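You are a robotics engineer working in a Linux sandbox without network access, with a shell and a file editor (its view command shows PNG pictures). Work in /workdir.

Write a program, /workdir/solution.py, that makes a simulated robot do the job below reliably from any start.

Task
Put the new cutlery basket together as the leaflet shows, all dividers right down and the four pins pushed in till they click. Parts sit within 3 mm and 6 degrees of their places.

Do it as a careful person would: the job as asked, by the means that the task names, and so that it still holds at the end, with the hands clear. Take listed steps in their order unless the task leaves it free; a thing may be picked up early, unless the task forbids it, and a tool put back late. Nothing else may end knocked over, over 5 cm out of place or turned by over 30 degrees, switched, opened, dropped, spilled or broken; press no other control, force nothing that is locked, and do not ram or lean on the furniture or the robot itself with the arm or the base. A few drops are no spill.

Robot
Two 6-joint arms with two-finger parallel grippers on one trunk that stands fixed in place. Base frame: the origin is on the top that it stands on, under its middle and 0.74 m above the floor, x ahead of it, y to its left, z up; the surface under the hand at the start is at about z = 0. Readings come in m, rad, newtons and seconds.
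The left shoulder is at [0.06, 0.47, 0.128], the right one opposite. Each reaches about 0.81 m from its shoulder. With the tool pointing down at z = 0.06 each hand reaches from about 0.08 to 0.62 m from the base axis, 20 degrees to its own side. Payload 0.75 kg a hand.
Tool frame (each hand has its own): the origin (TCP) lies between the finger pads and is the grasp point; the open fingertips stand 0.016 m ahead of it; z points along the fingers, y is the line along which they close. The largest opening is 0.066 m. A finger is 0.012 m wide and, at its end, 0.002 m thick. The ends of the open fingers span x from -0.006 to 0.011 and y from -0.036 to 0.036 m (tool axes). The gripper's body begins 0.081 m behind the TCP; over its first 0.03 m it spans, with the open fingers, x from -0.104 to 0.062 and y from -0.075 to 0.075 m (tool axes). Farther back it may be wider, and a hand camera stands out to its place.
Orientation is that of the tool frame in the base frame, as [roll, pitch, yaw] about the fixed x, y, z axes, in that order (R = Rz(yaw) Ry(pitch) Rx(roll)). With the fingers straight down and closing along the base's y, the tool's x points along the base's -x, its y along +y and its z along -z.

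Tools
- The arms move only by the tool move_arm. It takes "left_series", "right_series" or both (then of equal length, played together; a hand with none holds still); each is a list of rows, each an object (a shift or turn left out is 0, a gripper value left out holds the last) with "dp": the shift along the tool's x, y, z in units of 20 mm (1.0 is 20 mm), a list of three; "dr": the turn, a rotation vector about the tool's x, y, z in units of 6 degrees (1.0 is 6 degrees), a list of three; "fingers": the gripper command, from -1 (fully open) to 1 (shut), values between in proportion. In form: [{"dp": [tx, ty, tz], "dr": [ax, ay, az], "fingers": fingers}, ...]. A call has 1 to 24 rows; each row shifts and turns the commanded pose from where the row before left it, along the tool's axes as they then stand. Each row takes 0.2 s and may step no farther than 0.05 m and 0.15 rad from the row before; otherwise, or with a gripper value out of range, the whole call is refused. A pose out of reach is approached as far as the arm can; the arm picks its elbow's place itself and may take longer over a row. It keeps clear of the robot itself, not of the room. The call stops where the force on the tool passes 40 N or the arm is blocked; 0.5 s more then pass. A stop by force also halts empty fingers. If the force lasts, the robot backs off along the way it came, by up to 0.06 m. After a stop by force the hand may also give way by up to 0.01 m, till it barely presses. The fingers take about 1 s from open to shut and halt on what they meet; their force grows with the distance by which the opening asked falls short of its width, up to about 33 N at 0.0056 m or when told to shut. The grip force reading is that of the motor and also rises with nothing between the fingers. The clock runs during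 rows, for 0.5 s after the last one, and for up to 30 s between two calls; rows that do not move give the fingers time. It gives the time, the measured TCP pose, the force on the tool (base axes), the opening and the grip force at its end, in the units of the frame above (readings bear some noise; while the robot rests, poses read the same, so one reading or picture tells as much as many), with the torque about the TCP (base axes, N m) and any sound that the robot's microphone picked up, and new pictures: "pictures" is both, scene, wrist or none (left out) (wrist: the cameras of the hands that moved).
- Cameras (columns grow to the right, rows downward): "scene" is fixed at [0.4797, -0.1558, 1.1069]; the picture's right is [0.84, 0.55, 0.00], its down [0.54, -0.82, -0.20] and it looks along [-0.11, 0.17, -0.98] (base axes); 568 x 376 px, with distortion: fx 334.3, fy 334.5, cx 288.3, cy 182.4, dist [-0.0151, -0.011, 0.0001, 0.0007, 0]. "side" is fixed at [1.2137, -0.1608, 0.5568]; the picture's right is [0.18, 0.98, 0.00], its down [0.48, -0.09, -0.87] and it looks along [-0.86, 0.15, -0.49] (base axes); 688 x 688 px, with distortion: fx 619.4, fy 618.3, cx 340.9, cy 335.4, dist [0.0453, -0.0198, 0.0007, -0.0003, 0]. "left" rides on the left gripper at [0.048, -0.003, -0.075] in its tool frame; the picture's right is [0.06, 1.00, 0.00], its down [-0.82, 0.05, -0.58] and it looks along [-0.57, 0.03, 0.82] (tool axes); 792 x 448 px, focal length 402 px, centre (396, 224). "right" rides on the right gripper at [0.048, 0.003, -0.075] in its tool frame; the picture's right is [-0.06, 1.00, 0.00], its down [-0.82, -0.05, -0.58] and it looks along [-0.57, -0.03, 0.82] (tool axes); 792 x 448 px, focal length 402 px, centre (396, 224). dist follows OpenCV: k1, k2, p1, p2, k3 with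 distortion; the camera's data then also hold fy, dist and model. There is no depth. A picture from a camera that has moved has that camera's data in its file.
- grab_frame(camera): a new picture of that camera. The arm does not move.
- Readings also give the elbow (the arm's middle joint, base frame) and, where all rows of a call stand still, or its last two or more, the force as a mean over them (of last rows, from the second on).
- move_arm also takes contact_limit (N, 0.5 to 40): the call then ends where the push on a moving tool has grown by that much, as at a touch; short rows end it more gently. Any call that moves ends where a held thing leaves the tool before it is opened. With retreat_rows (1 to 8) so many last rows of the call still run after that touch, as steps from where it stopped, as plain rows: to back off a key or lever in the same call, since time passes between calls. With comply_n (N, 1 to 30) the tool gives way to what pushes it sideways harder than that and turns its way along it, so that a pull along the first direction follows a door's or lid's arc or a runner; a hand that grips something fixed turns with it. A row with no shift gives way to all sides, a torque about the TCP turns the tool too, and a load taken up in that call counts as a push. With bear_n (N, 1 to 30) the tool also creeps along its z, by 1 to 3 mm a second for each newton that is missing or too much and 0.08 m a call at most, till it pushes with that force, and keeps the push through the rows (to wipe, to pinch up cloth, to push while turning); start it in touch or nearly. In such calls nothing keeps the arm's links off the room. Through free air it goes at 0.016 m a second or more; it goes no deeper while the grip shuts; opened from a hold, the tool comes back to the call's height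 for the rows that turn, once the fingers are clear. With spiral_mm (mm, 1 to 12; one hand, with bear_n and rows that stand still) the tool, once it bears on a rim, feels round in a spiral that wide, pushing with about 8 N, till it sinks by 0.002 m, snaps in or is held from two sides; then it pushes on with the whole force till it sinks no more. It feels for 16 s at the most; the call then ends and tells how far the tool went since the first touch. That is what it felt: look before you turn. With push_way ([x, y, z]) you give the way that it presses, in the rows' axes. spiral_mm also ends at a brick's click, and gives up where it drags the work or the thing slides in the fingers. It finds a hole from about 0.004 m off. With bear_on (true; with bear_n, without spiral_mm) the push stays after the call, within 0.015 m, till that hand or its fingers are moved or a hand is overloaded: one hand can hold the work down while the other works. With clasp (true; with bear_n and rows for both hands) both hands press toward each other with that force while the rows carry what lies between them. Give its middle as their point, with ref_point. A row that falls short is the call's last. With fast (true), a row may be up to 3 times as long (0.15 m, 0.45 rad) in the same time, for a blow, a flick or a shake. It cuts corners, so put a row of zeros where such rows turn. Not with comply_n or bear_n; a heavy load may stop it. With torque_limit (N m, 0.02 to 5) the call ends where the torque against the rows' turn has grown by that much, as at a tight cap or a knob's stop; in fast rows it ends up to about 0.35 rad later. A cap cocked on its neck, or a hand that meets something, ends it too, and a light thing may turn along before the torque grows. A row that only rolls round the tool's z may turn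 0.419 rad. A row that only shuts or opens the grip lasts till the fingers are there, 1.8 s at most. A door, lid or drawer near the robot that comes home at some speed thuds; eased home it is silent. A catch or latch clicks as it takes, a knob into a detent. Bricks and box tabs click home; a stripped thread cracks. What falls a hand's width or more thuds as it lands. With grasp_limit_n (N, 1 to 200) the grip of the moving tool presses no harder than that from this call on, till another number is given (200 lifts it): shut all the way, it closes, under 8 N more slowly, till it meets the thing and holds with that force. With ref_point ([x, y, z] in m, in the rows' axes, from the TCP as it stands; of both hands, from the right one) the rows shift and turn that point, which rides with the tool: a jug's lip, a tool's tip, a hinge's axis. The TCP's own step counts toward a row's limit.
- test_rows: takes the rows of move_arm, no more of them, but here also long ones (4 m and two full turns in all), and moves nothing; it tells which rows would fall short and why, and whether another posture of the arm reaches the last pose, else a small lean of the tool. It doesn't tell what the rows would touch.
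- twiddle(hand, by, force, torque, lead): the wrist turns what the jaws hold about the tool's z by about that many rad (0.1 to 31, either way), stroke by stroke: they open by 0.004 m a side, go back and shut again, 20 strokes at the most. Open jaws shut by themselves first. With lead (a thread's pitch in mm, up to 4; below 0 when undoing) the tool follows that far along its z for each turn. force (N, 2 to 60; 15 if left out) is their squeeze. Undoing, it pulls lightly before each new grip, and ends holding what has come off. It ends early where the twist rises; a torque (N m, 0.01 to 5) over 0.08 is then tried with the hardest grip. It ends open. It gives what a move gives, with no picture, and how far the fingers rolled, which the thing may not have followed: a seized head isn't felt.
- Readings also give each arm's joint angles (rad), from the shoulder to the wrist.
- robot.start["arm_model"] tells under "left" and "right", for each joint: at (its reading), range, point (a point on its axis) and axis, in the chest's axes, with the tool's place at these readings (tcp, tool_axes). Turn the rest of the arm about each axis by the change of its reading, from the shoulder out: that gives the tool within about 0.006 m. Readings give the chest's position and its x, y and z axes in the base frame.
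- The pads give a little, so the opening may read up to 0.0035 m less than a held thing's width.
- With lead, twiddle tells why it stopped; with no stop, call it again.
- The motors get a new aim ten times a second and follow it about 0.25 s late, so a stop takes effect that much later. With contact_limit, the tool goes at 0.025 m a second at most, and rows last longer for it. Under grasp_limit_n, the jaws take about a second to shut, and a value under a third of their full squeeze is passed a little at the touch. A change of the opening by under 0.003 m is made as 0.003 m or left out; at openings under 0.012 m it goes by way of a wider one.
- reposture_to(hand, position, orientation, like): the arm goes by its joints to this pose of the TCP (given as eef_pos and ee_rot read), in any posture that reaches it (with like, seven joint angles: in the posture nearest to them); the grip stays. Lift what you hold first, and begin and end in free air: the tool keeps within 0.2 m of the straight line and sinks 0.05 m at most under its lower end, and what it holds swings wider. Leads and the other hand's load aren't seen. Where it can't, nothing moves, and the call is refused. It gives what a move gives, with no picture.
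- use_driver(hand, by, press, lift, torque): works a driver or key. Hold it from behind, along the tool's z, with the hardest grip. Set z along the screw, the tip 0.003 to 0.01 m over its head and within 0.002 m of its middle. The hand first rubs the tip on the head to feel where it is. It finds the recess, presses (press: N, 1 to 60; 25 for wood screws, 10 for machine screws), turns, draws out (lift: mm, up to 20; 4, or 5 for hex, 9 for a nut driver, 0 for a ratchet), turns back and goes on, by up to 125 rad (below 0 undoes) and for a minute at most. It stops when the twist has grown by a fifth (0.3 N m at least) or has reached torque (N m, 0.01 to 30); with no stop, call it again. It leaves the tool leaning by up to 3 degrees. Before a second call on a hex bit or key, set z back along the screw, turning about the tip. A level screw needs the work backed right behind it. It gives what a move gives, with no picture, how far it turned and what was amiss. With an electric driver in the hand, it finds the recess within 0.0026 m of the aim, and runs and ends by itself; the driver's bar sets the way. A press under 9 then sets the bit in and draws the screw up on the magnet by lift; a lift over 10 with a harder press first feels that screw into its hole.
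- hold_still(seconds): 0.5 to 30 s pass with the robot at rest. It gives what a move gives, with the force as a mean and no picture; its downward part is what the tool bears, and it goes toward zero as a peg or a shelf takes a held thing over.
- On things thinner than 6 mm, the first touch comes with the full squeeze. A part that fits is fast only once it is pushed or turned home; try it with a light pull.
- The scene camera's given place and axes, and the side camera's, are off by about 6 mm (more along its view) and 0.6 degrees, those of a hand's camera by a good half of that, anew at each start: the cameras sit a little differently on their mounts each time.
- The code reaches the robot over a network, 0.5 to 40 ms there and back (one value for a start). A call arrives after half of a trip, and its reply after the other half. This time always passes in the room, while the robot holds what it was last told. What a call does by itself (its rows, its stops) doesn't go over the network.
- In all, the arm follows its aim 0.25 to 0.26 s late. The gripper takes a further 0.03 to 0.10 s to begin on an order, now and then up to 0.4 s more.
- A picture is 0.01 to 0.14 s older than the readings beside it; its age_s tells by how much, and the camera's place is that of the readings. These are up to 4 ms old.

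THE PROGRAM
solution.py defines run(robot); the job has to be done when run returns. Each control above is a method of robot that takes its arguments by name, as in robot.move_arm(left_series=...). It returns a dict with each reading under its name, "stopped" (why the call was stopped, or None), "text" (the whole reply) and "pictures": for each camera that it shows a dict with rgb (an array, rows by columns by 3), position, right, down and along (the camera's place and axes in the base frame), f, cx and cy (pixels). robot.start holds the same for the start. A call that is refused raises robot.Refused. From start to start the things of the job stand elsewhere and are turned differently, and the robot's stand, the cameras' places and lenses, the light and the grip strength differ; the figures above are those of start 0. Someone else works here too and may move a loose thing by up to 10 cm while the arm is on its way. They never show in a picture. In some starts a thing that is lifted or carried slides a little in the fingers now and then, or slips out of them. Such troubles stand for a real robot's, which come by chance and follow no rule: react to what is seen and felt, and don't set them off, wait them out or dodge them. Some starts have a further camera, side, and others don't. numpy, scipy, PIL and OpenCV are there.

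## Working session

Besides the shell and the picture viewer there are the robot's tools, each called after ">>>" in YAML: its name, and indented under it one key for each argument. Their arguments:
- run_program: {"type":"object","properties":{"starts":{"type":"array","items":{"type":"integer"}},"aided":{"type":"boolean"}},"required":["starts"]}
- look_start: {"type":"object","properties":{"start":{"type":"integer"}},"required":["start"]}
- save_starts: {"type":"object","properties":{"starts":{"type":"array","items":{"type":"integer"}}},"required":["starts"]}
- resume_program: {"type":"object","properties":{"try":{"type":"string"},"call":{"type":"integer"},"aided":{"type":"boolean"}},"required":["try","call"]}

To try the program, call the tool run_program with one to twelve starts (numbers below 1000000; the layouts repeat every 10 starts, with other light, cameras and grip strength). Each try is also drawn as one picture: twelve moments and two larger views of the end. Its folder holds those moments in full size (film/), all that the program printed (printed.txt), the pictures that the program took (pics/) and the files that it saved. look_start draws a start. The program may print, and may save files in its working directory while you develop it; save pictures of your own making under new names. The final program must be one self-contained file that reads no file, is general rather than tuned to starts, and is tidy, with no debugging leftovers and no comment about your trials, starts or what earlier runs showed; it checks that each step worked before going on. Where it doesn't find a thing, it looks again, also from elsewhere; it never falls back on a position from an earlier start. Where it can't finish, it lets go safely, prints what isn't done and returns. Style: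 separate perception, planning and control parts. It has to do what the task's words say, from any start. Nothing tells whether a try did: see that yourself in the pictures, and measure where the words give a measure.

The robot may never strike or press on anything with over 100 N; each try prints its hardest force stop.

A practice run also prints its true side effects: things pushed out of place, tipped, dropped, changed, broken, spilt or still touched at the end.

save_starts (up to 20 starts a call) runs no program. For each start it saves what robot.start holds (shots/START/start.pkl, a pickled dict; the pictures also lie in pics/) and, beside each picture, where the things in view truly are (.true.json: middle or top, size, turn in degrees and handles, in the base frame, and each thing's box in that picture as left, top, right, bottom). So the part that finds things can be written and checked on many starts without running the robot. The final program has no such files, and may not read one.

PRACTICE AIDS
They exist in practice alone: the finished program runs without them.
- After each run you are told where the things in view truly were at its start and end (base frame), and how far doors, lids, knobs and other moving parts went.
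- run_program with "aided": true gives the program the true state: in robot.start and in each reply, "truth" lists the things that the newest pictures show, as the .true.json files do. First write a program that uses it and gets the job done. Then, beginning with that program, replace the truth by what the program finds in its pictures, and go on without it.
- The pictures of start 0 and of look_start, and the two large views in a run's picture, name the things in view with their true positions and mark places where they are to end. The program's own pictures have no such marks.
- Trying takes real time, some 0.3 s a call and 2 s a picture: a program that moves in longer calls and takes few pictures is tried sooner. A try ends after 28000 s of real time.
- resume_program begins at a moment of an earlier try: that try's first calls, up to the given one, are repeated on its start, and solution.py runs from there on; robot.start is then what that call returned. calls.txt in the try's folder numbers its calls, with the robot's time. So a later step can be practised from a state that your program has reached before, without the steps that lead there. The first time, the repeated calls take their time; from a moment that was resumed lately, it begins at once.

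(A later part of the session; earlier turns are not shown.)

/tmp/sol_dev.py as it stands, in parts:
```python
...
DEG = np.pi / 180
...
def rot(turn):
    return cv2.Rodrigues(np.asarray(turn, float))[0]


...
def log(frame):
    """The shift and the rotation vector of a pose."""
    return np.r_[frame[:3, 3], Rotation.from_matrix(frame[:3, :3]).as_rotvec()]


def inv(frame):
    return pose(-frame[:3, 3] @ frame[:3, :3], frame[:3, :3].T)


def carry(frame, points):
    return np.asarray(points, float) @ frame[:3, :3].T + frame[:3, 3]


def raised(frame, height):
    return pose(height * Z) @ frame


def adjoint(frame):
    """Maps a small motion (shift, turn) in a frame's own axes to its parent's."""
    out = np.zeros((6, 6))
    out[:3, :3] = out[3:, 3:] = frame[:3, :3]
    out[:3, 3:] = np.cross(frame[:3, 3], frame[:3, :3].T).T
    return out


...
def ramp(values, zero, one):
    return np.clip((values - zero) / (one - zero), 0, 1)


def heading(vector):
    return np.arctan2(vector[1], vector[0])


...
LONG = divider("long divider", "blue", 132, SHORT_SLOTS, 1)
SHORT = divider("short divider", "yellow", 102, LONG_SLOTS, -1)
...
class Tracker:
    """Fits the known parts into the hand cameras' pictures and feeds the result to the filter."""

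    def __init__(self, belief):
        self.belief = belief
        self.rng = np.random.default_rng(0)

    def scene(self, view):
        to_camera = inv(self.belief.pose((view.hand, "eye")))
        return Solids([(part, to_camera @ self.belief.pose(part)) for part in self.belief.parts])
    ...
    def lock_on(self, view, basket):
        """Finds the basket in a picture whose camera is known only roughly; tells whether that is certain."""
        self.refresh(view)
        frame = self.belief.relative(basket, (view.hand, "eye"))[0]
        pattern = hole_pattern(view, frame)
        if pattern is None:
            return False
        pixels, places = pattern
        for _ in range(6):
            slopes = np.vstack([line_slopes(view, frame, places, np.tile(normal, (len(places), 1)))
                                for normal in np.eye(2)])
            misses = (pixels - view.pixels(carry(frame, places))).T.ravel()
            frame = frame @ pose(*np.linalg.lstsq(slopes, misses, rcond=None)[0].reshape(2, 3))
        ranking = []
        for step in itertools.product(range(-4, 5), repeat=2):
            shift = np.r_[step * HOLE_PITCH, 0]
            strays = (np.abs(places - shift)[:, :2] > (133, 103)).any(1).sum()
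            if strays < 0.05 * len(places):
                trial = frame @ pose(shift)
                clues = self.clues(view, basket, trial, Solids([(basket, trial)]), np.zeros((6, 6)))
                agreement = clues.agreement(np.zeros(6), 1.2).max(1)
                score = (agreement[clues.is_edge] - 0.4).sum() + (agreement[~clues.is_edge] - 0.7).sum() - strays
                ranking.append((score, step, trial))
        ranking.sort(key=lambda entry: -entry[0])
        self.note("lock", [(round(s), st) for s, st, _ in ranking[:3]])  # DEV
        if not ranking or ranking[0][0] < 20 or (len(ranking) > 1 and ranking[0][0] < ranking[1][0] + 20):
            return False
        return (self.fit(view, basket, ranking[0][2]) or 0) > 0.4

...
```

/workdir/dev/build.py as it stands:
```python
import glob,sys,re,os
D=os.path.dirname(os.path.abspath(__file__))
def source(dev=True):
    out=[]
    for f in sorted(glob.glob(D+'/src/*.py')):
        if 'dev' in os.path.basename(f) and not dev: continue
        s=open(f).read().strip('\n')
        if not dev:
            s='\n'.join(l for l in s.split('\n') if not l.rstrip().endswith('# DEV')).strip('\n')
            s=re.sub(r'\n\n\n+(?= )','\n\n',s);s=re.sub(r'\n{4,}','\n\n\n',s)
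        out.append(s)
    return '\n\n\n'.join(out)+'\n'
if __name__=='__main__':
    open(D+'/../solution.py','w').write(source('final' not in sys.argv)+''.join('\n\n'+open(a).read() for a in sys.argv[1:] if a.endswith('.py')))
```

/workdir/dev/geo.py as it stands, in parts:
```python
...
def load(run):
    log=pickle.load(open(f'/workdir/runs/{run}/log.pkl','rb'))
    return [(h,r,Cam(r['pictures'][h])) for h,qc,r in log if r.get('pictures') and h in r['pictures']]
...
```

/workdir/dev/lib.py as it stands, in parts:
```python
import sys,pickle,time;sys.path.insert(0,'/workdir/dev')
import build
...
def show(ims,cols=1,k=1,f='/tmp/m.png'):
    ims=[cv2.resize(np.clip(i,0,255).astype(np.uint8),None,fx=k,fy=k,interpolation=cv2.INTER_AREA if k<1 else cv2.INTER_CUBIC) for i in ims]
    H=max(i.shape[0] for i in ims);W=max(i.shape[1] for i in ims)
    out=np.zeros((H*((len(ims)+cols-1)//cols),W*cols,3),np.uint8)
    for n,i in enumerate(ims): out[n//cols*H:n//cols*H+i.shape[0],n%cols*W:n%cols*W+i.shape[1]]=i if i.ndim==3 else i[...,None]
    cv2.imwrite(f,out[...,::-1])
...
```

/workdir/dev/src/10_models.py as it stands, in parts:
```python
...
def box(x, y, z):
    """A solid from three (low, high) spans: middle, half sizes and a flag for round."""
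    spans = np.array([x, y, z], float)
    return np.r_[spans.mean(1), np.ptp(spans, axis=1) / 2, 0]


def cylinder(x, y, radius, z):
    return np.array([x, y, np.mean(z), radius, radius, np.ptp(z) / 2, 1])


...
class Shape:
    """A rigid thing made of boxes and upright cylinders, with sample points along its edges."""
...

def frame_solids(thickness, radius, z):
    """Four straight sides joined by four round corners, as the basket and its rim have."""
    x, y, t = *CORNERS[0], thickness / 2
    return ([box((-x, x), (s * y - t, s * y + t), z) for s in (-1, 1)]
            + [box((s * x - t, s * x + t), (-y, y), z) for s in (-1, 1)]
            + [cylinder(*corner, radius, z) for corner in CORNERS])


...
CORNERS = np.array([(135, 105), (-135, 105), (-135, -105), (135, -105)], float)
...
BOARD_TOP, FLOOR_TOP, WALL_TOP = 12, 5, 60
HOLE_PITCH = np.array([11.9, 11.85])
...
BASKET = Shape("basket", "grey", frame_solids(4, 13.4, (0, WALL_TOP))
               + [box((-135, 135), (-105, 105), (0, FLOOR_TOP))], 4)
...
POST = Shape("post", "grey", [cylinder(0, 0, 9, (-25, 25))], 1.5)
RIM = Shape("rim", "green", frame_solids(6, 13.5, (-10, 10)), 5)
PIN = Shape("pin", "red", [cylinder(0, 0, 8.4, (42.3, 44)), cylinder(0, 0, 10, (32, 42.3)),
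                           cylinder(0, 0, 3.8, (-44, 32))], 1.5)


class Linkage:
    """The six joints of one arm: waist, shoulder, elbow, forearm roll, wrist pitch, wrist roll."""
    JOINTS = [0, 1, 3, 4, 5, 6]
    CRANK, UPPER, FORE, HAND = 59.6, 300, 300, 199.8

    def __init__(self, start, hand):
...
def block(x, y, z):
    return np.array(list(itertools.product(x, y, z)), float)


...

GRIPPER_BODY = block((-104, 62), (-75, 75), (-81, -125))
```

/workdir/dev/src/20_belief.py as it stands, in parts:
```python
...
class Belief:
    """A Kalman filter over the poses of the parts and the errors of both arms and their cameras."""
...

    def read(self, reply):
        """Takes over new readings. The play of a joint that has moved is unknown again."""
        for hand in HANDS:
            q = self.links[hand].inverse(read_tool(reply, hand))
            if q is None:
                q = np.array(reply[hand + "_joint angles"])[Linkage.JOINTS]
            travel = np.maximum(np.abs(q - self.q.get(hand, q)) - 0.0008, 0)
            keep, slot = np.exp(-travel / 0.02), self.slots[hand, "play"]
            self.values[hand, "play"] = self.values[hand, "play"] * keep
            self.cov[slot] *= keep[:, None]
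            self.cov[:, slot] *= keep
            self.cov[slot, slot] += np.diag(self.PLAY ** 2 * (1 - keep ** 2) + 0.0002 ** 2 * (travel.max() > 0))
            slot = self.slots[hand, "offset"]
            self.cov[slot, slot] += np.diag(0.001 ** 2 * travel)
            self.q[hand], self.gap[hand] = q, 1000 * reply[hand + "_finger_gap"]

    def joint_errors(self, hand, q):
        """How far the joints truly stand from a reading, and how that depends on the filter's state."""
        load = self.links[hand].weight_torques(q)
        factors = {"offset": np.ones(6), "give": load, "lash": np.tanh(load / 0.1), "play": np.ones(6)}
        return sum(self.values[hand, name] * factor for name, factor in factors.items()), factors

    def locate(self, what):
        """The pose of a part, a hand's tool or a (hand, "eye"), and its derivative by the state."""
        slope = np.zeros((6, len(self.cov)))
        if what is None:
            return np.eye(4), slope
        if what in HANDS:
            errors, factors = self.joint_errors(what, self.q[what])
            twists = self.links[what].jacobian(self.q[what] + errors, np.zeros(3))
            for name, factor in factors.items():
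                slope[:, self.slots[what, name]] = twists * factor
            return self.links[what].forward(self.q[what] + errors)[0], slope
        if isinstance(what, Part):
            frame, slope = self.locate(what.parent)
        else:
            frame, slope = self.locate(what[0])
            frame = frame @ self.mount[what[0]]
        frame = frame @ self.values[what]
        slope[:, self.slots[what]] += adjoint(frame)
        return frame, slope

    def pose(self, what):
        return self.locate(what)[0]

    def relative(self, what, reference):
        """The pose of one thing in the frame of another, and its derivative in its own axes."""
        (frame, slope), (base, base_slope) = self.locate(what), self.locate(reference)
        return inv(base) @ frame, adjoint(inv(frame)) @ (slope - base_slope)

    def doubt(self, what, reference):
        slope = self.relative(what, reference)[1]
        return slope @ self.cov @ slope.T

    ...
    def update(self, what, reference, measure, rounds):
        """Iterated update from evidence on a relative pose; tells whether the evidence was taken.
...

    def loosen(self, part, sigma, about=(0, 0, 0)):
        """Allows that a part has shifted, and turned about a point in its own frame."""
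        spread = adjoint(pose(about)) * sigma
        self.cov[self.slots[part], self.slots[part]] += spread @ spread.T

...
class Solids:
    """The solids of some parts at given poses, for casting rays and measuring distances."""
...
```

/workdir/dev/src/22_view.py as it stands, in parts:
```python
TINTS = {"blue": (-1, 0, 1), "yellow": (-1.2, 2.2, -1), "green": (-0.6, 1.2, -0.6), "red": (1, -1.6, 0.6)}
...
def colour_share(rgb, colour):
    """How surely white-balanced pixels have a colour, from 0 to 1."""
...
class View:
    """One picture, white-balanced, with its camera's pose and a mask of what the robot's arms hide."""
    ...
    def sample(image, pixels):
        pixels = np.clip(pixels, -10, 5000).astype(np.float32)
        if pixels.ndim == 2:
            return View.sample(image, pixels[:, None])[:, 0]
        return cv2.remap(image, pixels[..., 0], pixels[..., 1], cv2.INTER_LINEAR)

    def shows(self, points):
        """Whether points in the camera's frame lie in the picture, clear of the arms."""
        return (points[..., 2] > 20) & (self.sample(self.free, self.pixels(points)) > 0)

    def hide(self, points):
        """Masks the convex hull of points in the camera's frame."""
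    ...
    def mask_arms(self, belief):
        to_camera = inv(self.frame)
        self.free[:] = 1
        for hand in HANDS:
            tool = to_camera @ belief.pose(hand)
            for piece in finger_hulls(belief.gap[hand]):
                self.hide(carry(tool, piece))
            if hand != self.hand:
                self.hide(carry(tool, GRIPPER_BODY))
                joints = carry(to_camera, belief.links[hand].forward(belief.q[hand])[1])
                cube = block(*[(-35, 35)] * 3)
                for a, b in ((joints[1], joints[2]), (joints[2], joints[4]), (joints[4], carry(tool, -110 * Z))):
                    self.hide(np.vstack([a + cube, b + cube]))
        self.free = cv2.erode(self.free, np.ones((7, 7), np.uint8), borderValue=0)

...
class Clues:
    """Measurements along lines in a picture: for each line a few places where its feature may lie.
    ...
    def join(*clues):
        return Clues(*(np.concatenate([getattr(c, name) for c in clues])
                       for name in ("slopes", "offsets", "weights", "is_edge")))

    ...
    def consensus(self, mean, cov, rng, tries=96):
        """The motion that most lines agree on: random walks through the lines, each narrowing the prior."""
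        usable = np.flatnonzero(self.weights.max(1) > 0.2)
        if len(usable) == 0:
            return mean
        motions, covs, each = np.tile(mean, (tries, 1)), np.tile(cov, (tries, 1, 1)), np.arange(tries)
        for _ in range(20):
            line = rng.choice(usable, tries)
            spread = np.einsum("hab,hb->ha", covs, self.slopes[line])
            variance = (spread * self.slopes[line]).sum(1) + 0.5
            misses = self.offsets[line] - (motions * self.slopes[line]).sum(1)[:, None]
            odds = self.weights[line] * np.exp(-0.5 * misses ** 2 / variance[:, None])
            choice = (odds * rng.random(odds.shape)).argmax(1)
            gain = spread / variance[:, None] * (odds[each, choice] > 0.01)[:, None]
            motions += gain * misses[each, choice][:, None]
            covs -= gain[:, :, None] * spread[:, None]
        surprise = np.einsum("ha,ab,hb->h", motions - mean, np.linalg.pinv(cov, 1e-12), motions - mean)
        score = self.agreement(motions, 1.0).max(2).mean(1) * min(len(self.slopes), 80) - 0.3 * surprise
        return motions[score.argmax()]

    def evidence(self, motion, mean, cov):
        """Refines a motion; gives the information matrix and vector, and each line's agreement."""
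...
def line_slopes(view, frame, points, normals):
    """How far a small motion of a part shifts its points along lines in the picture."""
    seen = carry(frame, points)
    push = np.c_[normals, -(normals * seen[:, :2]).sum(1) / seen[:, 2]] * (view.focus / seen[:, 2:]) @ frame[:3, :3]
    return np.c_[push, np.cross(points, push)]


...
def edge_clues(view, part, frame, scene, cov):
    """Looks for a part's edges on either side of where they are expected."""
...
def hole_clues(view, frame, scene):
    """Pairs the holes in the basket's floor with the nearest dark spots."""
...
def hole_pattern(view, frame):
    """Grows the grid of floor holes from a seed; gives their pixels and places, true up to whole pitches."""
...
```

```bash
cd /workdir/dev; python3 - <<'E'
p='src/10_models.py';s=open(p).read()
s=s.replace('''def frame_solids(thickness, radius, z):
    """Four straight sides joined by four round corners, as the basket and its rim have."""''','''def frame_solids(thickness, radius, z, lift=0):
    """Four straight sides joined by four round corners, as the basket and its rim have."""''')
s=s.replace('''    return ([box((-x, x), (s * y - t, s * y + t), z) for s in (-1, 1)]
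            + [box((s * x - t, s * x + t), (-y, y), z) for s in (-1, 1)]''','''    return ([box((-x, x), (s * y - t, s * y + t), (z[0] + lift, z[1])) for s in (-1, 1)]
            + [box((s * x - t, s * x + t), (-y, y), (z[0] + lift, z[1])) for s in (-1, 1)]''')
s=s.replace('frame_solids(6, 13.5, (-10, 10))','frame_solids(6, 13.5, (-10, 10), 2)')
s=s.replace('''                           cylinder(0, 0, 3.8, (-44, 32))], 1.5)
''','''                           cylinder(0, 0, 3.8, (-44, 32))], 1.5)

# Things to keep clear of. The leaflet leans back from its lower edge, which lies along its x.
LEAFLET = Shape("leaflet", "grey", [box((-210, 210), (-2, 2), (0, 305))], 100)
LEAFLET_LEAN = pose(turn=-29.5 * DEG * X)
TRUNK = Shape("trunk", "grey", [cylinder(0, 0, 24, (0, 1000)), cylinder(0, 0, 50, (0, 110))], 1000)
PIN_HOLDER = Shape("holder", "wood", [cylinder(0, 0, 21, (-44, -12))], 100)
''')
open(p,'w').write(s)
p='src/20_belief.py';s=open(p).read()
s=s.replace('''    def loosen(self, part, sigma, about=(0, 0, 0)):
        """Allows that a part has shifted, and turned about a point in its own frame."""
        spread = adjoint(pose(about)) * sigma''','''    def loosen(self, part, sigma, axes=None):
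        """Allows that a part has shifted along and turned about its own axes, or those of a hand."""
        spread = adjoint(self.relative(axes or part, part)[0]) * sigma''')
s=s.replace('''    def locate(self, what):''','''    def angles(self, hand):
        return self.q[hand] + self.joint_errors(hand, self.q[hand])[0]

    def held(self, hand):
        return next((part for part in self.parts if part.parent == hand), None)

    def locate(self, what):''')
s=s.replace('''    def read(self, reply):''','''    def remove_part(self, part):
        self.parts.remove(part)

    def read(self, reply):''')
open(p,'w').write(s)
p='src/22_view.py';s=open(p).read()
s=s.replace('''        """The motion that most lines agree on: random walks through the lines, each narrowing the prior."""
        usable = np.flatnonzero(self.weights.max(1) > 0.2)
        if len(usable) == 0:
            return mean''','''        """The motion that most lines agree on, and whether it has no close rival.

        Each try walks through lines at random, and each line that it takes narrows its prior.
        """
        usable = np.flatnonzero(self.weights.max(1) > 0.2)
        if len(usable) == 0:
            return mean, True''')
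s=s.replace('''        return motions[score.argmax()]
''','''        best = motions[score.argmax()]
        elsewhere = (np.abs((motions - best) @ self.slopes.T) > 3).mean(1) > 0.4
        return best, not (elsewhere & (score > 0.85 * score.max())).any()
''')
s=s.replace('''            if hand != self.hand:
                self.hide(carry(tool, GRIPPER_BODY))''','''            if hand != self.hand:
                for piece in GRIPPER_HULLS:
                    self.hide(carry(tool, piece))''')
open(p,'w').write(s)
p='src/10_models.py';s=open(p).read()
s=s.replace('GRIPPER_BODY = block((-104, 62), (-75, 75), (-81, -125))','GRIPPER_HULLS = [block((-30, 30), (-78, 78), (-78, -125)), block((-104, 62), (-28, 28), (-72, -135))]')
open(p,'w').write(s)
E
cat > src/24_tracker.py <<'E'
class Tracker:
    """Fits the known parts into the hand cameras' pictures and feeds the result to the filter."""
    SEEN = 0.5  # the share of its expected features from which a part counts as found

    def __init__(self, belief):
        self.belief = belief
        self.rng = np.random.default_rng(0)

    def scene(self, view):
        to_camera = inv(self.belief.pose((view.hand, "eye")))
        return Solids([(part, to_camera @ self.belief.pose(part)) for part in self.belief.parts])

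    @staticmethod
    def clues(view, part, frame, scene, cov):
        edges = edge_clues(view, part, frame, scene, cov)
        return Clues.join(edges, hole_clues(view, frame, scene)) if part.shape is BASKET else edges

    def refresh(self, view):
        view.frame = self.belief.pose((view.hand, "eye"))
        view.mask_arms(self.belief)

    def fit(self, view, part, start=None):
        """Updates the filter from one part in one picture, if need be from a given pose in the camera's frame.

        Gives the share of the expected features that were found, or None if the picture cannot tell.
        """
        found = [None]

        def measure(number, frame, mean, cov):
            if start is not None and number < 3:
                matrix = np.diag([1e2] * 3 + [1e6] * 3)
                return matrix, matrix @ log(inv(frame) @ start)
            wide = number == 0
            if view.shows(carry(frame, part.shape.points[::3])).sum() < 4:
                return None
            clues = self.clues(view, part, frame, self.scene(view), cov if wide else 0 * cov)
            if len(clues.slopes) < 18:
                return None
            motion, is_clear = clues.consensus(mean, cov, self.rng) if wide else (np.zeros(6), True)
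            matrix, vector, agreement = clues.evidence(motion, mean, cov)
            if agreement.mean() > 0.4 and not is_clear:
                return None
            found[0] = agreement.mean()
            return (matrix, vector) if found[0] > (0.2 if wide else self.SEEN) else None

        taken = self.belief.update(part, (view.hand, "eye"), measure, 3 if start is None else 5)
        return found[0] if taken or (found[0] or 0) <= 0.2 else min(found[0], self.SEEN)

    def track(self, view):
        """Fits all parts, the best known first; gives each one's share of found features."""
        self.refresh(view)
        eye = (view.hand, "eye")
        order = sorted(self.belief.parts,
                       key=lambda part: (part.shape is not BASKET, np.trace(self.belief.doubt(part, eye)[:3, :3])))
        found = {part: self.fit(view, part) for part in order}
        self.refresh(view)
        return {part: share for part, share in found.items() if share is not None}

    def lock_on(self, view, basket):
        """Finds the basket in a picture whose camera is known only roughly; tells whether that is certain."""
        self.refresh(view)
        frame = self.belief.relative(basket, (view.hand, "eye"))[0]
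        pattern = hole_pattern(view, frame)
        if pattern is None:
            return False
        pixels, places = pattern
        for _ in range(6):
            slopes = np.vstack([line_slopes(view, frame, places, np.tile(normal, (len(places), 1)))
                                for normal in np.eye(2)])
            misses = (pixels - view.pixels(carry(frame, places))).T.ravel()
            frame = frame @ pose(*np.linalg.lstsq(slopes, misses, rcond=None)[0].reshape(2, 3))
        ranking = []
        for step in itertools.product(range(-5, 6), repeat=2):
            shift = np.r_[step * HOLE_PITCH, 0]
            strays = (np.abs(places - shift)[:, :2] > CORNERS[0] - 2).any(1).sum()
            if strays < 0.05 * len(places):
                trial = frame @ pose(shift)
                clues = self.clues(view, basket, trial, Solids([(basket, trial)]), np.zeros((6, 6)))
                agreement = clues.agreement(np.zeros(6), 1.2).max(1)
                score = (agreement[clues.is_edge] - 0.4).sum() + (agreement[~clues.is_edge] - 0.7).sum() - strays
                ranking.append((score, trial))
        ranking.sort(key=lambda entry: -entry[0])
        note("lock", [round(entry[0]) for entry in ranking[:3]])  # DEV
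        if not ranking or ranking[0][0] < 25 + max([0] + [score for score, _ in ranking[1:]]):
            return False
        return (self.fit(view, basket, ranking[0][1]) or 0) > self.SEEN
E
cat > src/26_search.py <<'E'
class Plan:
    """A plan view of the table on a square grid, onto which pictures are projected height by height."""

    def __init__(self, centre, reach, step):
        self.step = step
        line = np.arange(-reach, reach + 1, step)
        self.places = np.stack(np.meshgrid(centre[0] + line, centre[1] + line), axis=-1)

    def layer(self, views, maps, height):
        """The mean of the views' maps where they show a height; nearer views count more, the unseen is 0."""
        points = np.dstack([self.places, np.full(self.places.shape[:2], height)])
        total, weights = 0, 1e-7
        for view, image in zip(views, maps):
            seen = carry(inv(view.frame), points)
            weight = view.shows(seen) * (view.focus / np.linalg.norm(seen, axis=2)) ** 2
            total, weights = total + weight * view.sample(image, view.pixels(seen)), weights + weight
        return (total / weights).astype(np.float32)

    def match(self, views, maps, template, turns):
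        """For each cell the best score of a template (rows of x, y, z, weight) and the turn that gives it."""
        size, pad = len(self.places), int(np.hypot(*template[:, :2].T).max() / self.step) + 2
        layers = {z: np.pad(self.layer(views, maps, z), pad) for z in np.unique(template[:, 2])}
        best, best_turn = np.full((size, size), -np.inf, np.float32), np.zeros((size, size))
        for turn in turns:
            score = np.zeros((size, size), np.float32)
            cells = np.round(template[:, :2] @ rot(turn * Z)[:2, :2].T / self.step).astype(int) + pad
            for (column, row), (z, weight) in zip(cells, template[:, 2:]):
                score += np.float32(weight) * layers[z][row:row + size, column:column + size]
            best_turn[score > best] = turn
            best = np.maximum(best, score)
        return best, best_turn

    def peaks(self, views, maps, template, turns, count, apart):
        """The best places of a template, as (score, pose on the table); apart spans the room that each takes."""
        score, turn = self.match(views, maps, template, turns)
        found = []
        for _ in range(count):
            cell = np.unravel_index(score.argmax(), score.shape)
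            frame = pose(np.r_[self.places[cell], 0], turn[cell] * Z)
            found.append((score[cell], frame))
            score[(np.abs((self.places - self.places[cell]) @ frame[:2, :2]) < apart).all(-1)] = -np.inf
        return found


def weighted(*groups):
    """A template from groups of (points, the weight that they share)."""
    return np.vstack([np.c_[points, np.full(len(points), weight / len(points))] for points, weight in groups])


def circle(radius, heights, count=8):
    angles = np.arange(count) * 2 * np.pi / count
    return np.array([(radius * np.cos(a), radius * np.sin(a), z) for a in angles for z in heights])


def rectangle(x, y, heights, count=7):
    line = np.linspace(-1, 1, count)
    return np.vstack([block((-x, x), y * line, heights), block(x * line, (-y, y), heights)])


def find_basket(views):
    """The basket's rough pose: a grey patch of its size on the wooden board. None if there is none."""
    maps = []
    for view in views:
        board = np.max([colour_share(view.rgb, colour) for colour in ("wood", *TINTS)], axis=0)
        maps.append(cv2.blur(board * 2 - 1, (3, 3)).astype(np.float32))
    template = weighted((block(np.linspace(-125, 125, 6), np.linspace(-95, 95, 5), [BOARD_TOP + 30]), -0.25),
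                        (rectangle(128, 98, [BOARD_TOP + WALL_TOP]), -0.25), (rectangle(160, 128, [BOARD_TOP]), 0.5))
    score, frame = Plan((400, 0), 560, 10).peaks(views, maps, template, np.arange(0, 180, 6) * DEG, 1, 0)[0]
    turns = heading(frame[:, 0]) + np.arange(-8, 9, 2) * DEG
    score, frame = Plan(frame[:2, 3], 240, 3).peaks(views, maps, template, turns, 1, 0)[0]
    note("basket", round(score, 2))  # DEV
    return raised(frame, BOARD_TOP) if score > 0.45 else None


def find_leaflet(views, near):
    """The pose of the leaflet, a leaning printed sheet of cream paper. None if there is none."""
    maps = []
    for view in views:
        paper = cv2.morphologyEx(view.rgb, cv2.MORPH_CLOSE, np.ones((3, 3), np.uint8))
        warmth = (paper[..., 0] - paper[..., 2]) / (paper.sum(2) + 25)
        grey = np.log(paper.mean(2) + 10)
        dark = cv2.morphologyEx(grey, cv2.MORPH_BLACKHAT, np.ones((25, 25), np.uint8))
        cream = ramp(warmth, 0.012, 0.03) * ramp(warmth, 0.11, 0.07) * ramp(dark, 0.4, 0.2)
        maps.append(cv2.GaussianBlur(cream.astype(np.float32), (0, 0), 1.5))

    def sheet(margin):
        edge = rectangle(LEAFLET.half[0] + margin, LEAFLET.half[2] / 2 + margin, [0], 9)
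        return np.round(carry(LEAFLET_LEAN, edge[:, [0, 2, 1]] + LEAFLET.half[2] / 2 * Z))

    template = weighted((sheet(-12), 0.7), (sheet(-45), 0.3), (sheet(16), -0.8))
    score, frame = Plan(near, 720, 12).peaks(views, maps, template, np.arange(0, 360, 6) * DEG, 1, 0)[0]
    turns = heading(frame[:, 0]) + np.arange(-7, 8) * DEG
    score, frame = Plan(frame[:2, 3], 320, 4).peaks(views, maps, template, turns, 1, 0)[0]
    note("leaflet", round(score, 2))  # DEV
    return frame @ LEAFLET_LEAN if score > 0.2 else None


def find_standing(shape, views, centre, reach, count):
    """Likely poses of parts of one kind that stand on the board or on the table, the likeliest first."""
    maps = [colour_share(view.rgb, shape.colour).astype(np.float32) for view in views if shape is not POST]
    turns, apart, step, floors, least = [0], 16, 2, [BOARD_TOP], 0.3
    if shape is POST:
        for view in views:
            white = np.log(view.rgb.min(2) + 20)
            maps.append(np.clip(white - cv2.blur(white, (45, 45)), -0.7, 0.7))
        template = weighted((circle(7, [50]), 0.9), (circle(4, (14, 26, 38)), 0.5), (circle(1.5, [50], 4), -0.4),
                            (circle(17, (0, 50)), -1))
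        floors, least = [BOARD_TOP, 0], 0.15
    elif shape is PIN:
        template = weighted((circle(6, (78, 86)), 0.6), (block([0], [0], (45, 55, 65)), 0.4), (circle(18, [82]), -0.5))
    elif shape is RIM:
        template = weighted((rectangle(*CORNERS[0], (12, 19), 11), 1), (rectangle(*CORNERS[0] - 16, [15]), -0.5))
        turns, apart, step = np.arange(0, 180, 1.5) * DEG, 100, 3
    else:
        line = np.linspace(-0.95, 0.95, 12) * shape.half[0]
        template = weighted((block(line, [0], (15, 32, 49)), 1), (block(line, (-12, 12), [49]), -0.5),
                            (block((shape.half[0] + 10) * np.array([-1, 1]), [0], [40]), -0.2))
        turns, apart, step = np.arange(0, 180, 1.5) * DEG, (2 * shape.half[0], 22), 3
    plan = Plan(centre, reach + np.hypot(*shape.half[:2]) + 20, step)
    found = [(score, raised(frame, floor + shape.half[2])) for floor in floors for score, frame
             in plan.peaks(views, maps, template + (0, 0, floor, 0), turns, count, apart) if score > least]
    found.sort(key=lambda entry: -entry[0])
    note(shape.name, [(round(float(s), 2), where(f)) for s, f in found])  # DEV
    return [frame for _, frame in found]
E
cat > src/05_dev.py <<'E'
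import pickle, os, sys, time, traceback
np.set_printoptions(precision=1, suppress=True, linewidth=200)
BF = pose((350, -46, 12), 135 * DEG * Z)
NOTES = []
def note(*words):
    NOTES.append(" ".join(str(w) for w in words))
    if os.environ.get("LOUD"): print(NOTES[-1])
def where(T):
    l = log(inv(BF) @ T)
    return "(%.0f,%.0f,%.0f|%.0f)" % (l[0], l[1], l[2] + 12, l[5] / DEG)
E
sed -i 's/^import sys,pickle,time;/import sys,pickle,time,os;os.environ.setdefault("LOUD","1");/' lib.py
cat > t2.py <<'E'
from lib import *
ims=[]
for n in [0,1,2,3,4,6,7,8,9,10,13,14,15,16,18]:
    s=pickle.load(open(f'../shots/{n}/start.pkl','rb'));b=Belief(s);V=[View(s['pictures'][c]) for c in ('scene',)]
    for v in V: v.mask_arms(b)
    os.environ['LOUD']='';t=time.time();T=find_basket(V);t1=time.time();F=find_leaflet(V,T[:2,3]);t2=time.time()
    print(n,NOTES[-2:],where(T),F is not None and where(F@inv(LEAFLET_LEAN)),'%.1f %.1f'%(t1-t,t2-t1))
    v=V[0];im=v.rgb.clip(0,255).astype(np.uint8).copy()
    for P in [carry(T,np.c_[CORNERS,[60]*4])]+([carry(F,[(-210,0,0),(210,0,0),(210,0,305),(-210,0,305)])] if F is not None else []):
        cv2.polylines(im,[v.pixels(carry(inv(v.frame),P)).round().astype(np.int32)],True,(255,0,255))
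    ims.append(im)
show(ims,4,.7)
E
python3 t2.py
```

```text
0 ['basket 0.72', 'leaflet 0.44'] (6,-11,12|-1) (289,442,0|-143) 0.1 0.2
1 ['basket 1.0', 'leaflet 0.52'] (2,-2,12|-1) (16,210,0|10) 0.1 0.2
2 ['basket 0.68', 'leaflet 0.56'] (2,16,12|-5) (-46,183,0|1) 0.1 0.2
3 ['basket 0.92', 'leaflet 0.49'] (12,-2,12|1) (23,456,0|-142) 0.1 0.2
4 ['basket 0.89', 'leaflet 0.57'] (-6,-4,12|-1) (-91,165,0|-3) 0.1 0.2
6 ['basket 0.93', 'leaflet 0.61'] (7,3,12|1) (-24,181,0|2) 0.1 0.2
7 ['basket 0.86', 'leaflet 0.66'] (18,5,12|1) (-11,209,0|6) 0.1 0.2
8 ['basket 0.96', 'leaflet 0.63'] (-4,-6,12|1) (-63,172,0|8) 0.1 0.2
9 ['basket 0.89', 'leaflet 0.72'] (-7,-11,12|1) (-4,201,0|-1) 0.1 0.2
10 ['basket 0.89', 'leaflet 0.6'] (8,14,12|-1) (-20,223,0|11) 0.1 0.2
13 ['basket 0.59', 'leaflet 0.6'] (-10,-18,12|1) (-109,143,0|4) 0.1 0.2
14 ['basket 0.96', 'leaflet 0.67'] (-8,-12,12|1) (-95,155,0|-1) 0.1 0.1
15 ['basket 0.94', 'leaflet 0.59'] (-3,-11,12|-1) (-96,348,0|-178) 0.1 0.1
16 ['basket 0.94', 'leaflet 0.52'] (-8,-2,12|-1) (-76,354,0|-167) 0.1 0.2
18 ['basket 0.9', 'leaflet 0.49'] (-11,-9,12|-1) (-73,166,0|9) 0.1 0.2
```

View /tmp/m.png

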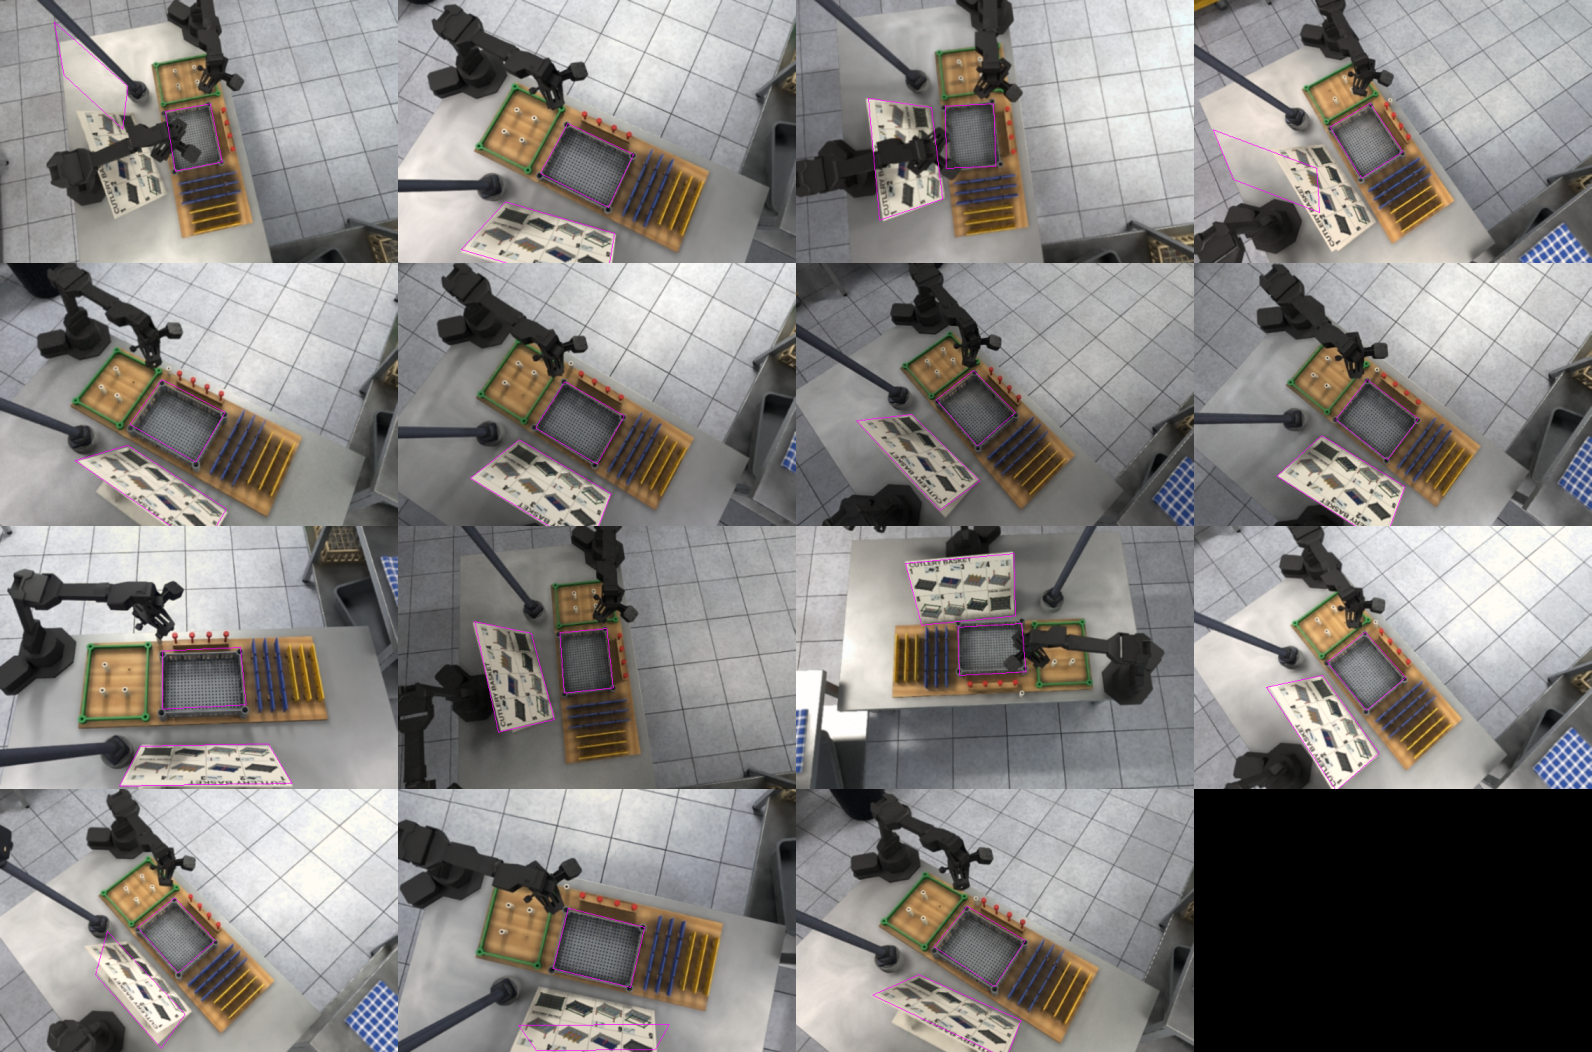

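```bash
cd /workdir/dev; python3 - <<'E'
p='src/26_search.py';s=open(p).read()
a=s.index('    def match(');b=s.index('def circle')
s=s[:a]+'''    def match(self, views, cues, turns):
        """For each cell the best score of a template and the turn that gives it.

        cues: for each cue its map in every view, its points in the template and the weight that they share.
        """
        size = len(self.places)
        pad = int(max(np.hypot(*points[:, :2].T).max() for _, points, _ in cues) / self.step) + 2
        spots, layers = np.vstack([points[:, :2] for _, points, _ in cues]), []
        for maps, points, weight in cues:
            heights = {z: np.pad(self.layer(views, maps, z) * np.float32(weight / len(points)), pad)
                       for z in np.unique(points[:, 2])}
            layers += [heights[z] for z in points[:, 2]]
        best, best_turn = np.full((size, size), -np.inf, np.float32), np.zeros((size, size))
        for turn in turns:
            cells = np.round(spots @ rot(turn * Z)[:2, :2].T / self.step).astype(int) + pad
            score = sum(layer[row:row + size, column:column + size] for (column, row), layer in zip(cells, layers))
            best_turn[score > best] = turn
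            best = np.maximum(best, score)
        return best, best_turn

    def peaks(self, views, cues, turns, count=1, apart=0):
        """The best places of a template, as (score, pose on the table); apart spans the room that each takes."""
        score, turn = self.match(views, cues, turns)
        found = []
        for _ in range(count):
            cell = np.unravel_index(score.argmax(), score.shape)
            frame = pose(np.r_[self.places[cell], 0], turn[cell] * Z)
            found.append((float(score[cell]), frame))
            score[(np.abs((self.places - self.places[cell]) @ frame[:2, :2]) < apart).all(-1)] = -np.inf
        return found


'''+s[b:]
a=s.index('def find_basket')
s=s[:a]+'''def find_basket(views):
    """The basket's rough pose: a grey patch of its size on the wooden board. None if there is none."""
    board = [cv2.blur(2 * np.max([colour_share(view.rgb, colour) for colour in ("wood", *TINTS)], axis=0) - 1, (3, 3))
             for view in views]
    cues = [(board, block(np.linspace(-125, 125, 6), np.linspace(-95, 95, 5), [BOARD_TOP + 30]), -0.25),
            (board, rectangle(128, 98, [BOARD_TOP + WALL_TOP]), -0.25), (board, rectangle(160, 128, [BOARD_TOP]), 0.5)]
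    _, frame = Plan((400, 0), 560, 10).peaks(views, cues, np.arange(0, 180, 6) * DEG)[0]
    turns = heading(frame[:, 0]) + np.arange(-8, 9, 2) * DEG
    score, frame = Plan(frame[:2, 3], 240, 3).peaks(views, cues, turns)[0]
    note("basket", round(score, 2))  # DEV
    return raised(frame, BOARD_TOP) if score > 0.45 else None


def find_leaflet(views, basket):
    """The pose of the leaflet, a bright printed sheet that faces a long side of the basket, or None."""
    paper, ink = [], []
    for view in views:
        grey = np.log(view.rgb.mean(2) + 10)
        warmth = (view.rgb[..., 0] - view.rgb[..., 2]) / (view.rgb.sum(2) + 25)
        cream = ramp(warmth, 0.005, 0.03) * ramp(warmth, 0.11, 0.07)
        paper.append(cv2.GaussianBlur(0.5 * cream + np.clip(grey - np.median(grey), -0.3, 0.5), (0, 0), 1))
        ink.append(cv2.blur(ramp(cv2.morphologyEx(grey, cv2.MORPH_BLACKHAT, np.ones((25, 25), np.uint8)), 0.3, 0.8),
                            (9, 9)))

    def sheet(margin):
        edge = rectangle(LEAFLET.half[0] + margin, LEAFLET.half[2] / 2 + margin, [0], 9)
        return np.round(carry(LEAFLET_LEAN, edge[:, [0, 2, 1]] + LEAFLET.half[2] / 2 * Z))

    cues = [(paper, sheet(-8), 1), (paper, sheet(12), -0.8), (ink, sheet(-60), 0.6), (ink, sheet(-10), -0.3)]
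    trials = []
    for side in (0, np.pi):
        facing = basket @ pose(turn=side * Z)
        turns = heading(facing[:, 0]) + np.arange(-36, 37, 4) * DEG
        trials += Plan(carry(facing, 330 * Y), 440, 8).peaks(views, cues, turns)
    frame = max(trials, key=lambda trial: trial[0])[1]
    score, frame = Plan(frame[:2, 3], 300, 3).peaks(views, cues, heading(frame[:, 0]) + np.arange(-5, 6) * DEG)[0]
    note("leaflet", round(score, 2), [round(t[0], 2) for t in trials])  # DEV
    return frame @ LEAFLET_LEAN if score > 0.25 else None


def find_standing(shape, views, centre, reach, count):
    """Likely poses of parts of one kind that stand on the board or on the table, the likeliest first."""
    turns, apart, step, floors, least = [0], 16, 2, [BOARD_TOP], 0.3
    if shape is POST:
        maps = [np.log(view.rgb.min(2) + 20) for view in views]
        maps = [np.clip(white - cv2.blur(white, (45, 45)), -0.7, 0.7) for white in maps]
    else:
        maps = [colour_share(view.rgb, shape.colour) for view in views]
    if shape is POST:
        template = [(circle(7, [50]), 0.9), (circle(4, (14, 26, 38)), 0.5), (circle(1.5, [50], 4), -0.4),
                    (circle(17, (0, 50)), -1)]
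        floors, least = [BOARD_TOP, 0], 0.15
    elif shape is PIN:
        template = [(circle(6, (78, 86)), 0.6), (block([0], [0], (45, 55, 65)), 0.4), (circle(18, [82]), -0.5)]
    elif shape is RIM:
        template = [(rectangle(*CORNERS[0], (12, 19), 11), 1), (rectangle(*CORNERS[0] - 16, [15]), -0.5)]
        turns, apart, step = np.arange(0, 180, 1.5) * DEG, 100, 3
    else:
        line = np.linspace(-0.95, 0.95, 12) * shape.half[0]
        template = [(block(line, [0], (15, 32, 49)), 1), (block(line, (-12, 12), [49]), -0.5),
                    (block((shape.half[0] + 10) * np.array([-1, 1]), [0], [40]), -0.2)]
        turns, apart, step = np.arange(0, 180, 1.5) * DEG, (2 * shape.half[0], 22), 3
    plan = Plan(centre, reach + np.hypot(*shape.half[:2]) + 20, step)
    found = [(score, raised(frame, floor + shape.half[2])) for floor in floors for score, frame
             in plan.peaks(views, [(maps, points + floor * Z, weight) for points, weight in template], turns, count, apart)
             if score > least]
    found.sort(key=lambda entry: -entry[0])
    note(shape.name, [(round(s, 2), where(f)) for s, f in found])  # DEV
    return [frame for _, frame in found]
'''
open(p,'w').write(s)
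E
sed -i 's/F=find_leaflet(V,T\[:2,3\])/F=find_leaflet(V,T)/' t2.py; python3 t2.py; python3 - <<'E'
from lib import *
V=pickle.load(open('/tmp/V.pkl','rb'));s=pickle.load(open('../shots/1/start.pkl','rb'));b=Belief(s)
sc=View(s['pictures']['scene']);sc.mask_arms(b)
for name,VV in (('scene',[sc]),('wrist',[V[i] for i in (0,1,4,8,13,29,30,32)])):
  print(name)
  for sh,n in ((LONG,4),(SHORT,4),(PIN,5),(RIM,2),(POST,6)):
    t=time.time();find_standing(sh,VV,BF[:2,3],450,n);print('   %.1fs'%(time.time()-t))
E
```

```text
0 ['basket 0.72', 'leaflet 0.36 [0.37, 0.2]'] (6,-11,12|-1) (-15,204,0|11) 0.1 0.3
1 ['basket 1.0', 'leaflet 0.62 [0.57, 0.2]'] (2,-2,12|-1) (13,213,0|10) 0.1 0.3
2 ['basket 0.68', 'leaflet 0.63 [0.62, 0.21]'] (2,16,12|-5) (-43,181,0|3) 0.1 0.2
3 ['basket 0.92', 'leaflet 0.54 [0.5, 0.2]'] (12,-2,12|1) (-98,156,0|4) 0.1 0.2
4 ['basket 0.89', 'leaflet 0.65 [0.54, 0.21]'] (-6,-4,12|-1) (-95,169,0|-4) 0.1 0.2
6 ['basket 0.93', 'leaflet 0.87 [0.83, 0.25]'] (7,3,12|1) (-23,184,0|2) 0.1 0.2
7 ['basket 0.86', 'leaflet 0.82 [0.69, 0.21]'] (18,5,12|1) (-9,208,0|6) 0.1 0.2
8 ['basket 0.96', 'leaflet 0.86 [0.8, 0.25]'] (-4,-6,12|1) (-67,173,0|7) 0.1 0.2
9 ['basket 0.89', 'leaflet 0.94 [0.84, 0.25]'] (-7,-11,12|1) (-6,203,0|-2) 0.1 0.2
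10 ['basket 0.89', 'leaflet 0.87 [0.73, 0.2]'] (8,14,12|-1) (-16,227,0|13) 0.1 0.2
13 ['basket 0.59', 'leaflet 0.79 [0.75, 0.35]'] (-10,-18,12|1) (-112,152,0|5) 0.1 0.2
14 ['basket 0.96', 'leaflet 0.71 [0.65, 0.22]'] (-8,-12,12|1) (-103,158,0|-4) 0.1 0.2
15 ['basket 0.94', 'leaflet 0.63 [0.54, 0.19]'] (-3,-11,12|-1) (-76,152,0|0) 0.1 0.2
16 ['basket 0.94', 'leaflet 0.65 [0.58, 0.22]'] (-8,-2,12|-1) (-36,177,0|1) 0.1 0.2
18 ['basket 0.9', 'leaflet 0.49 [0.46, 0.16]'] (-11,-9,12|-1) (-73,174,0|7) 0.1 0.2
scene
long divider [(0.78, '(-274,-29,37|-90)'), (0.76, '(-233,-27,37|-90)'), (0.67, '(-191,-27,37|-90)')]
   0.4s
short divider [(0.67, '(-316,-20,37|-90)'), (0.67, '(-401,-25,37|-92)'), (0.67, '(-361,-23,37|-90)')]
   0.3s
pin [(1.0, '(-31,-161,56|-135)'), (1.0, '(-92,-160,56|-135)'), (0.99, '(92,-162,56|-135)'), (0.99, '(30,-162,56|-135)')]
   0.2s
rim [(0.74, '(299,-28,22|-92)'), (0.36, '(301,81,22|-90)')]
   0.7s
post [(0.62, '(346,17,25|-135)'), (0.6, '(264,-77,37|-135)'), (0.59, '(269,-78,25|-135)'), (0.59, '(341,-77,37|-135)'), (0.59, '(269,18,25|-135)'), (0.58, '(342,18,37|-135)'), (0.58, '(344,-80,25|-135)'), (0.57, '(264,19,37|-135)'), (0.5, '(-52,339,25|-135)'), (0.48, '(-28,338,37|-135)'), (0.48, '(-27,339,25|-135)'), (0.47, '(-55,336,37|-135)')]
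   0.4s
wrist
long divider [(0.75, '(-274,-33,37|-90)'), (0.64, '(-231,-33,37|-90)'), (0.56, '(-189,-29,37|-90)'), (0.32, '(-301,71,37|-30)')]
   0.9s
short divider [(0.68, '(-397,-29,37|-92)'), (0.47, '(-420,-27,37|-105)'), (0.46, '(-356,-31,37|-90)'), (0.42, '(-316,-33,37|-90)')]
   0.7s
pin [(0.92, '(30,-162,56|-135)'), (0.91, '(88,-167,56|-135)'), (0.88, '(-28,-167,56|-135)'), (0.85, '(-91,-164,56|-135)'), (0.54, '(-49,-151,56|-135)')]
   0.9s
rim [(0.58, '(299,-28,22|-87)')]
   1.1s
post [(0.87, '(335,-80,37|-135)'), (0.78, '(262,17,37|-135)'), (0.67, '(355,-74,25|-135)'), (0.67, '(400,-85,25|-135)'), (0.64, '(378,-85,25|-135)'), (0.61, '(260,-78,37|-135)'), (0.6, '(-98,73,25|-135)'), (0.54, '(-115,93,37|-135)'), (0.5, '(-74,80,37|-135)'), (0.49, '(257,18,25|-135)'), (0.48, '(13,-272,25|-135)'), (0.46, '(-126,79,37|-135)')]
   2.4s
```

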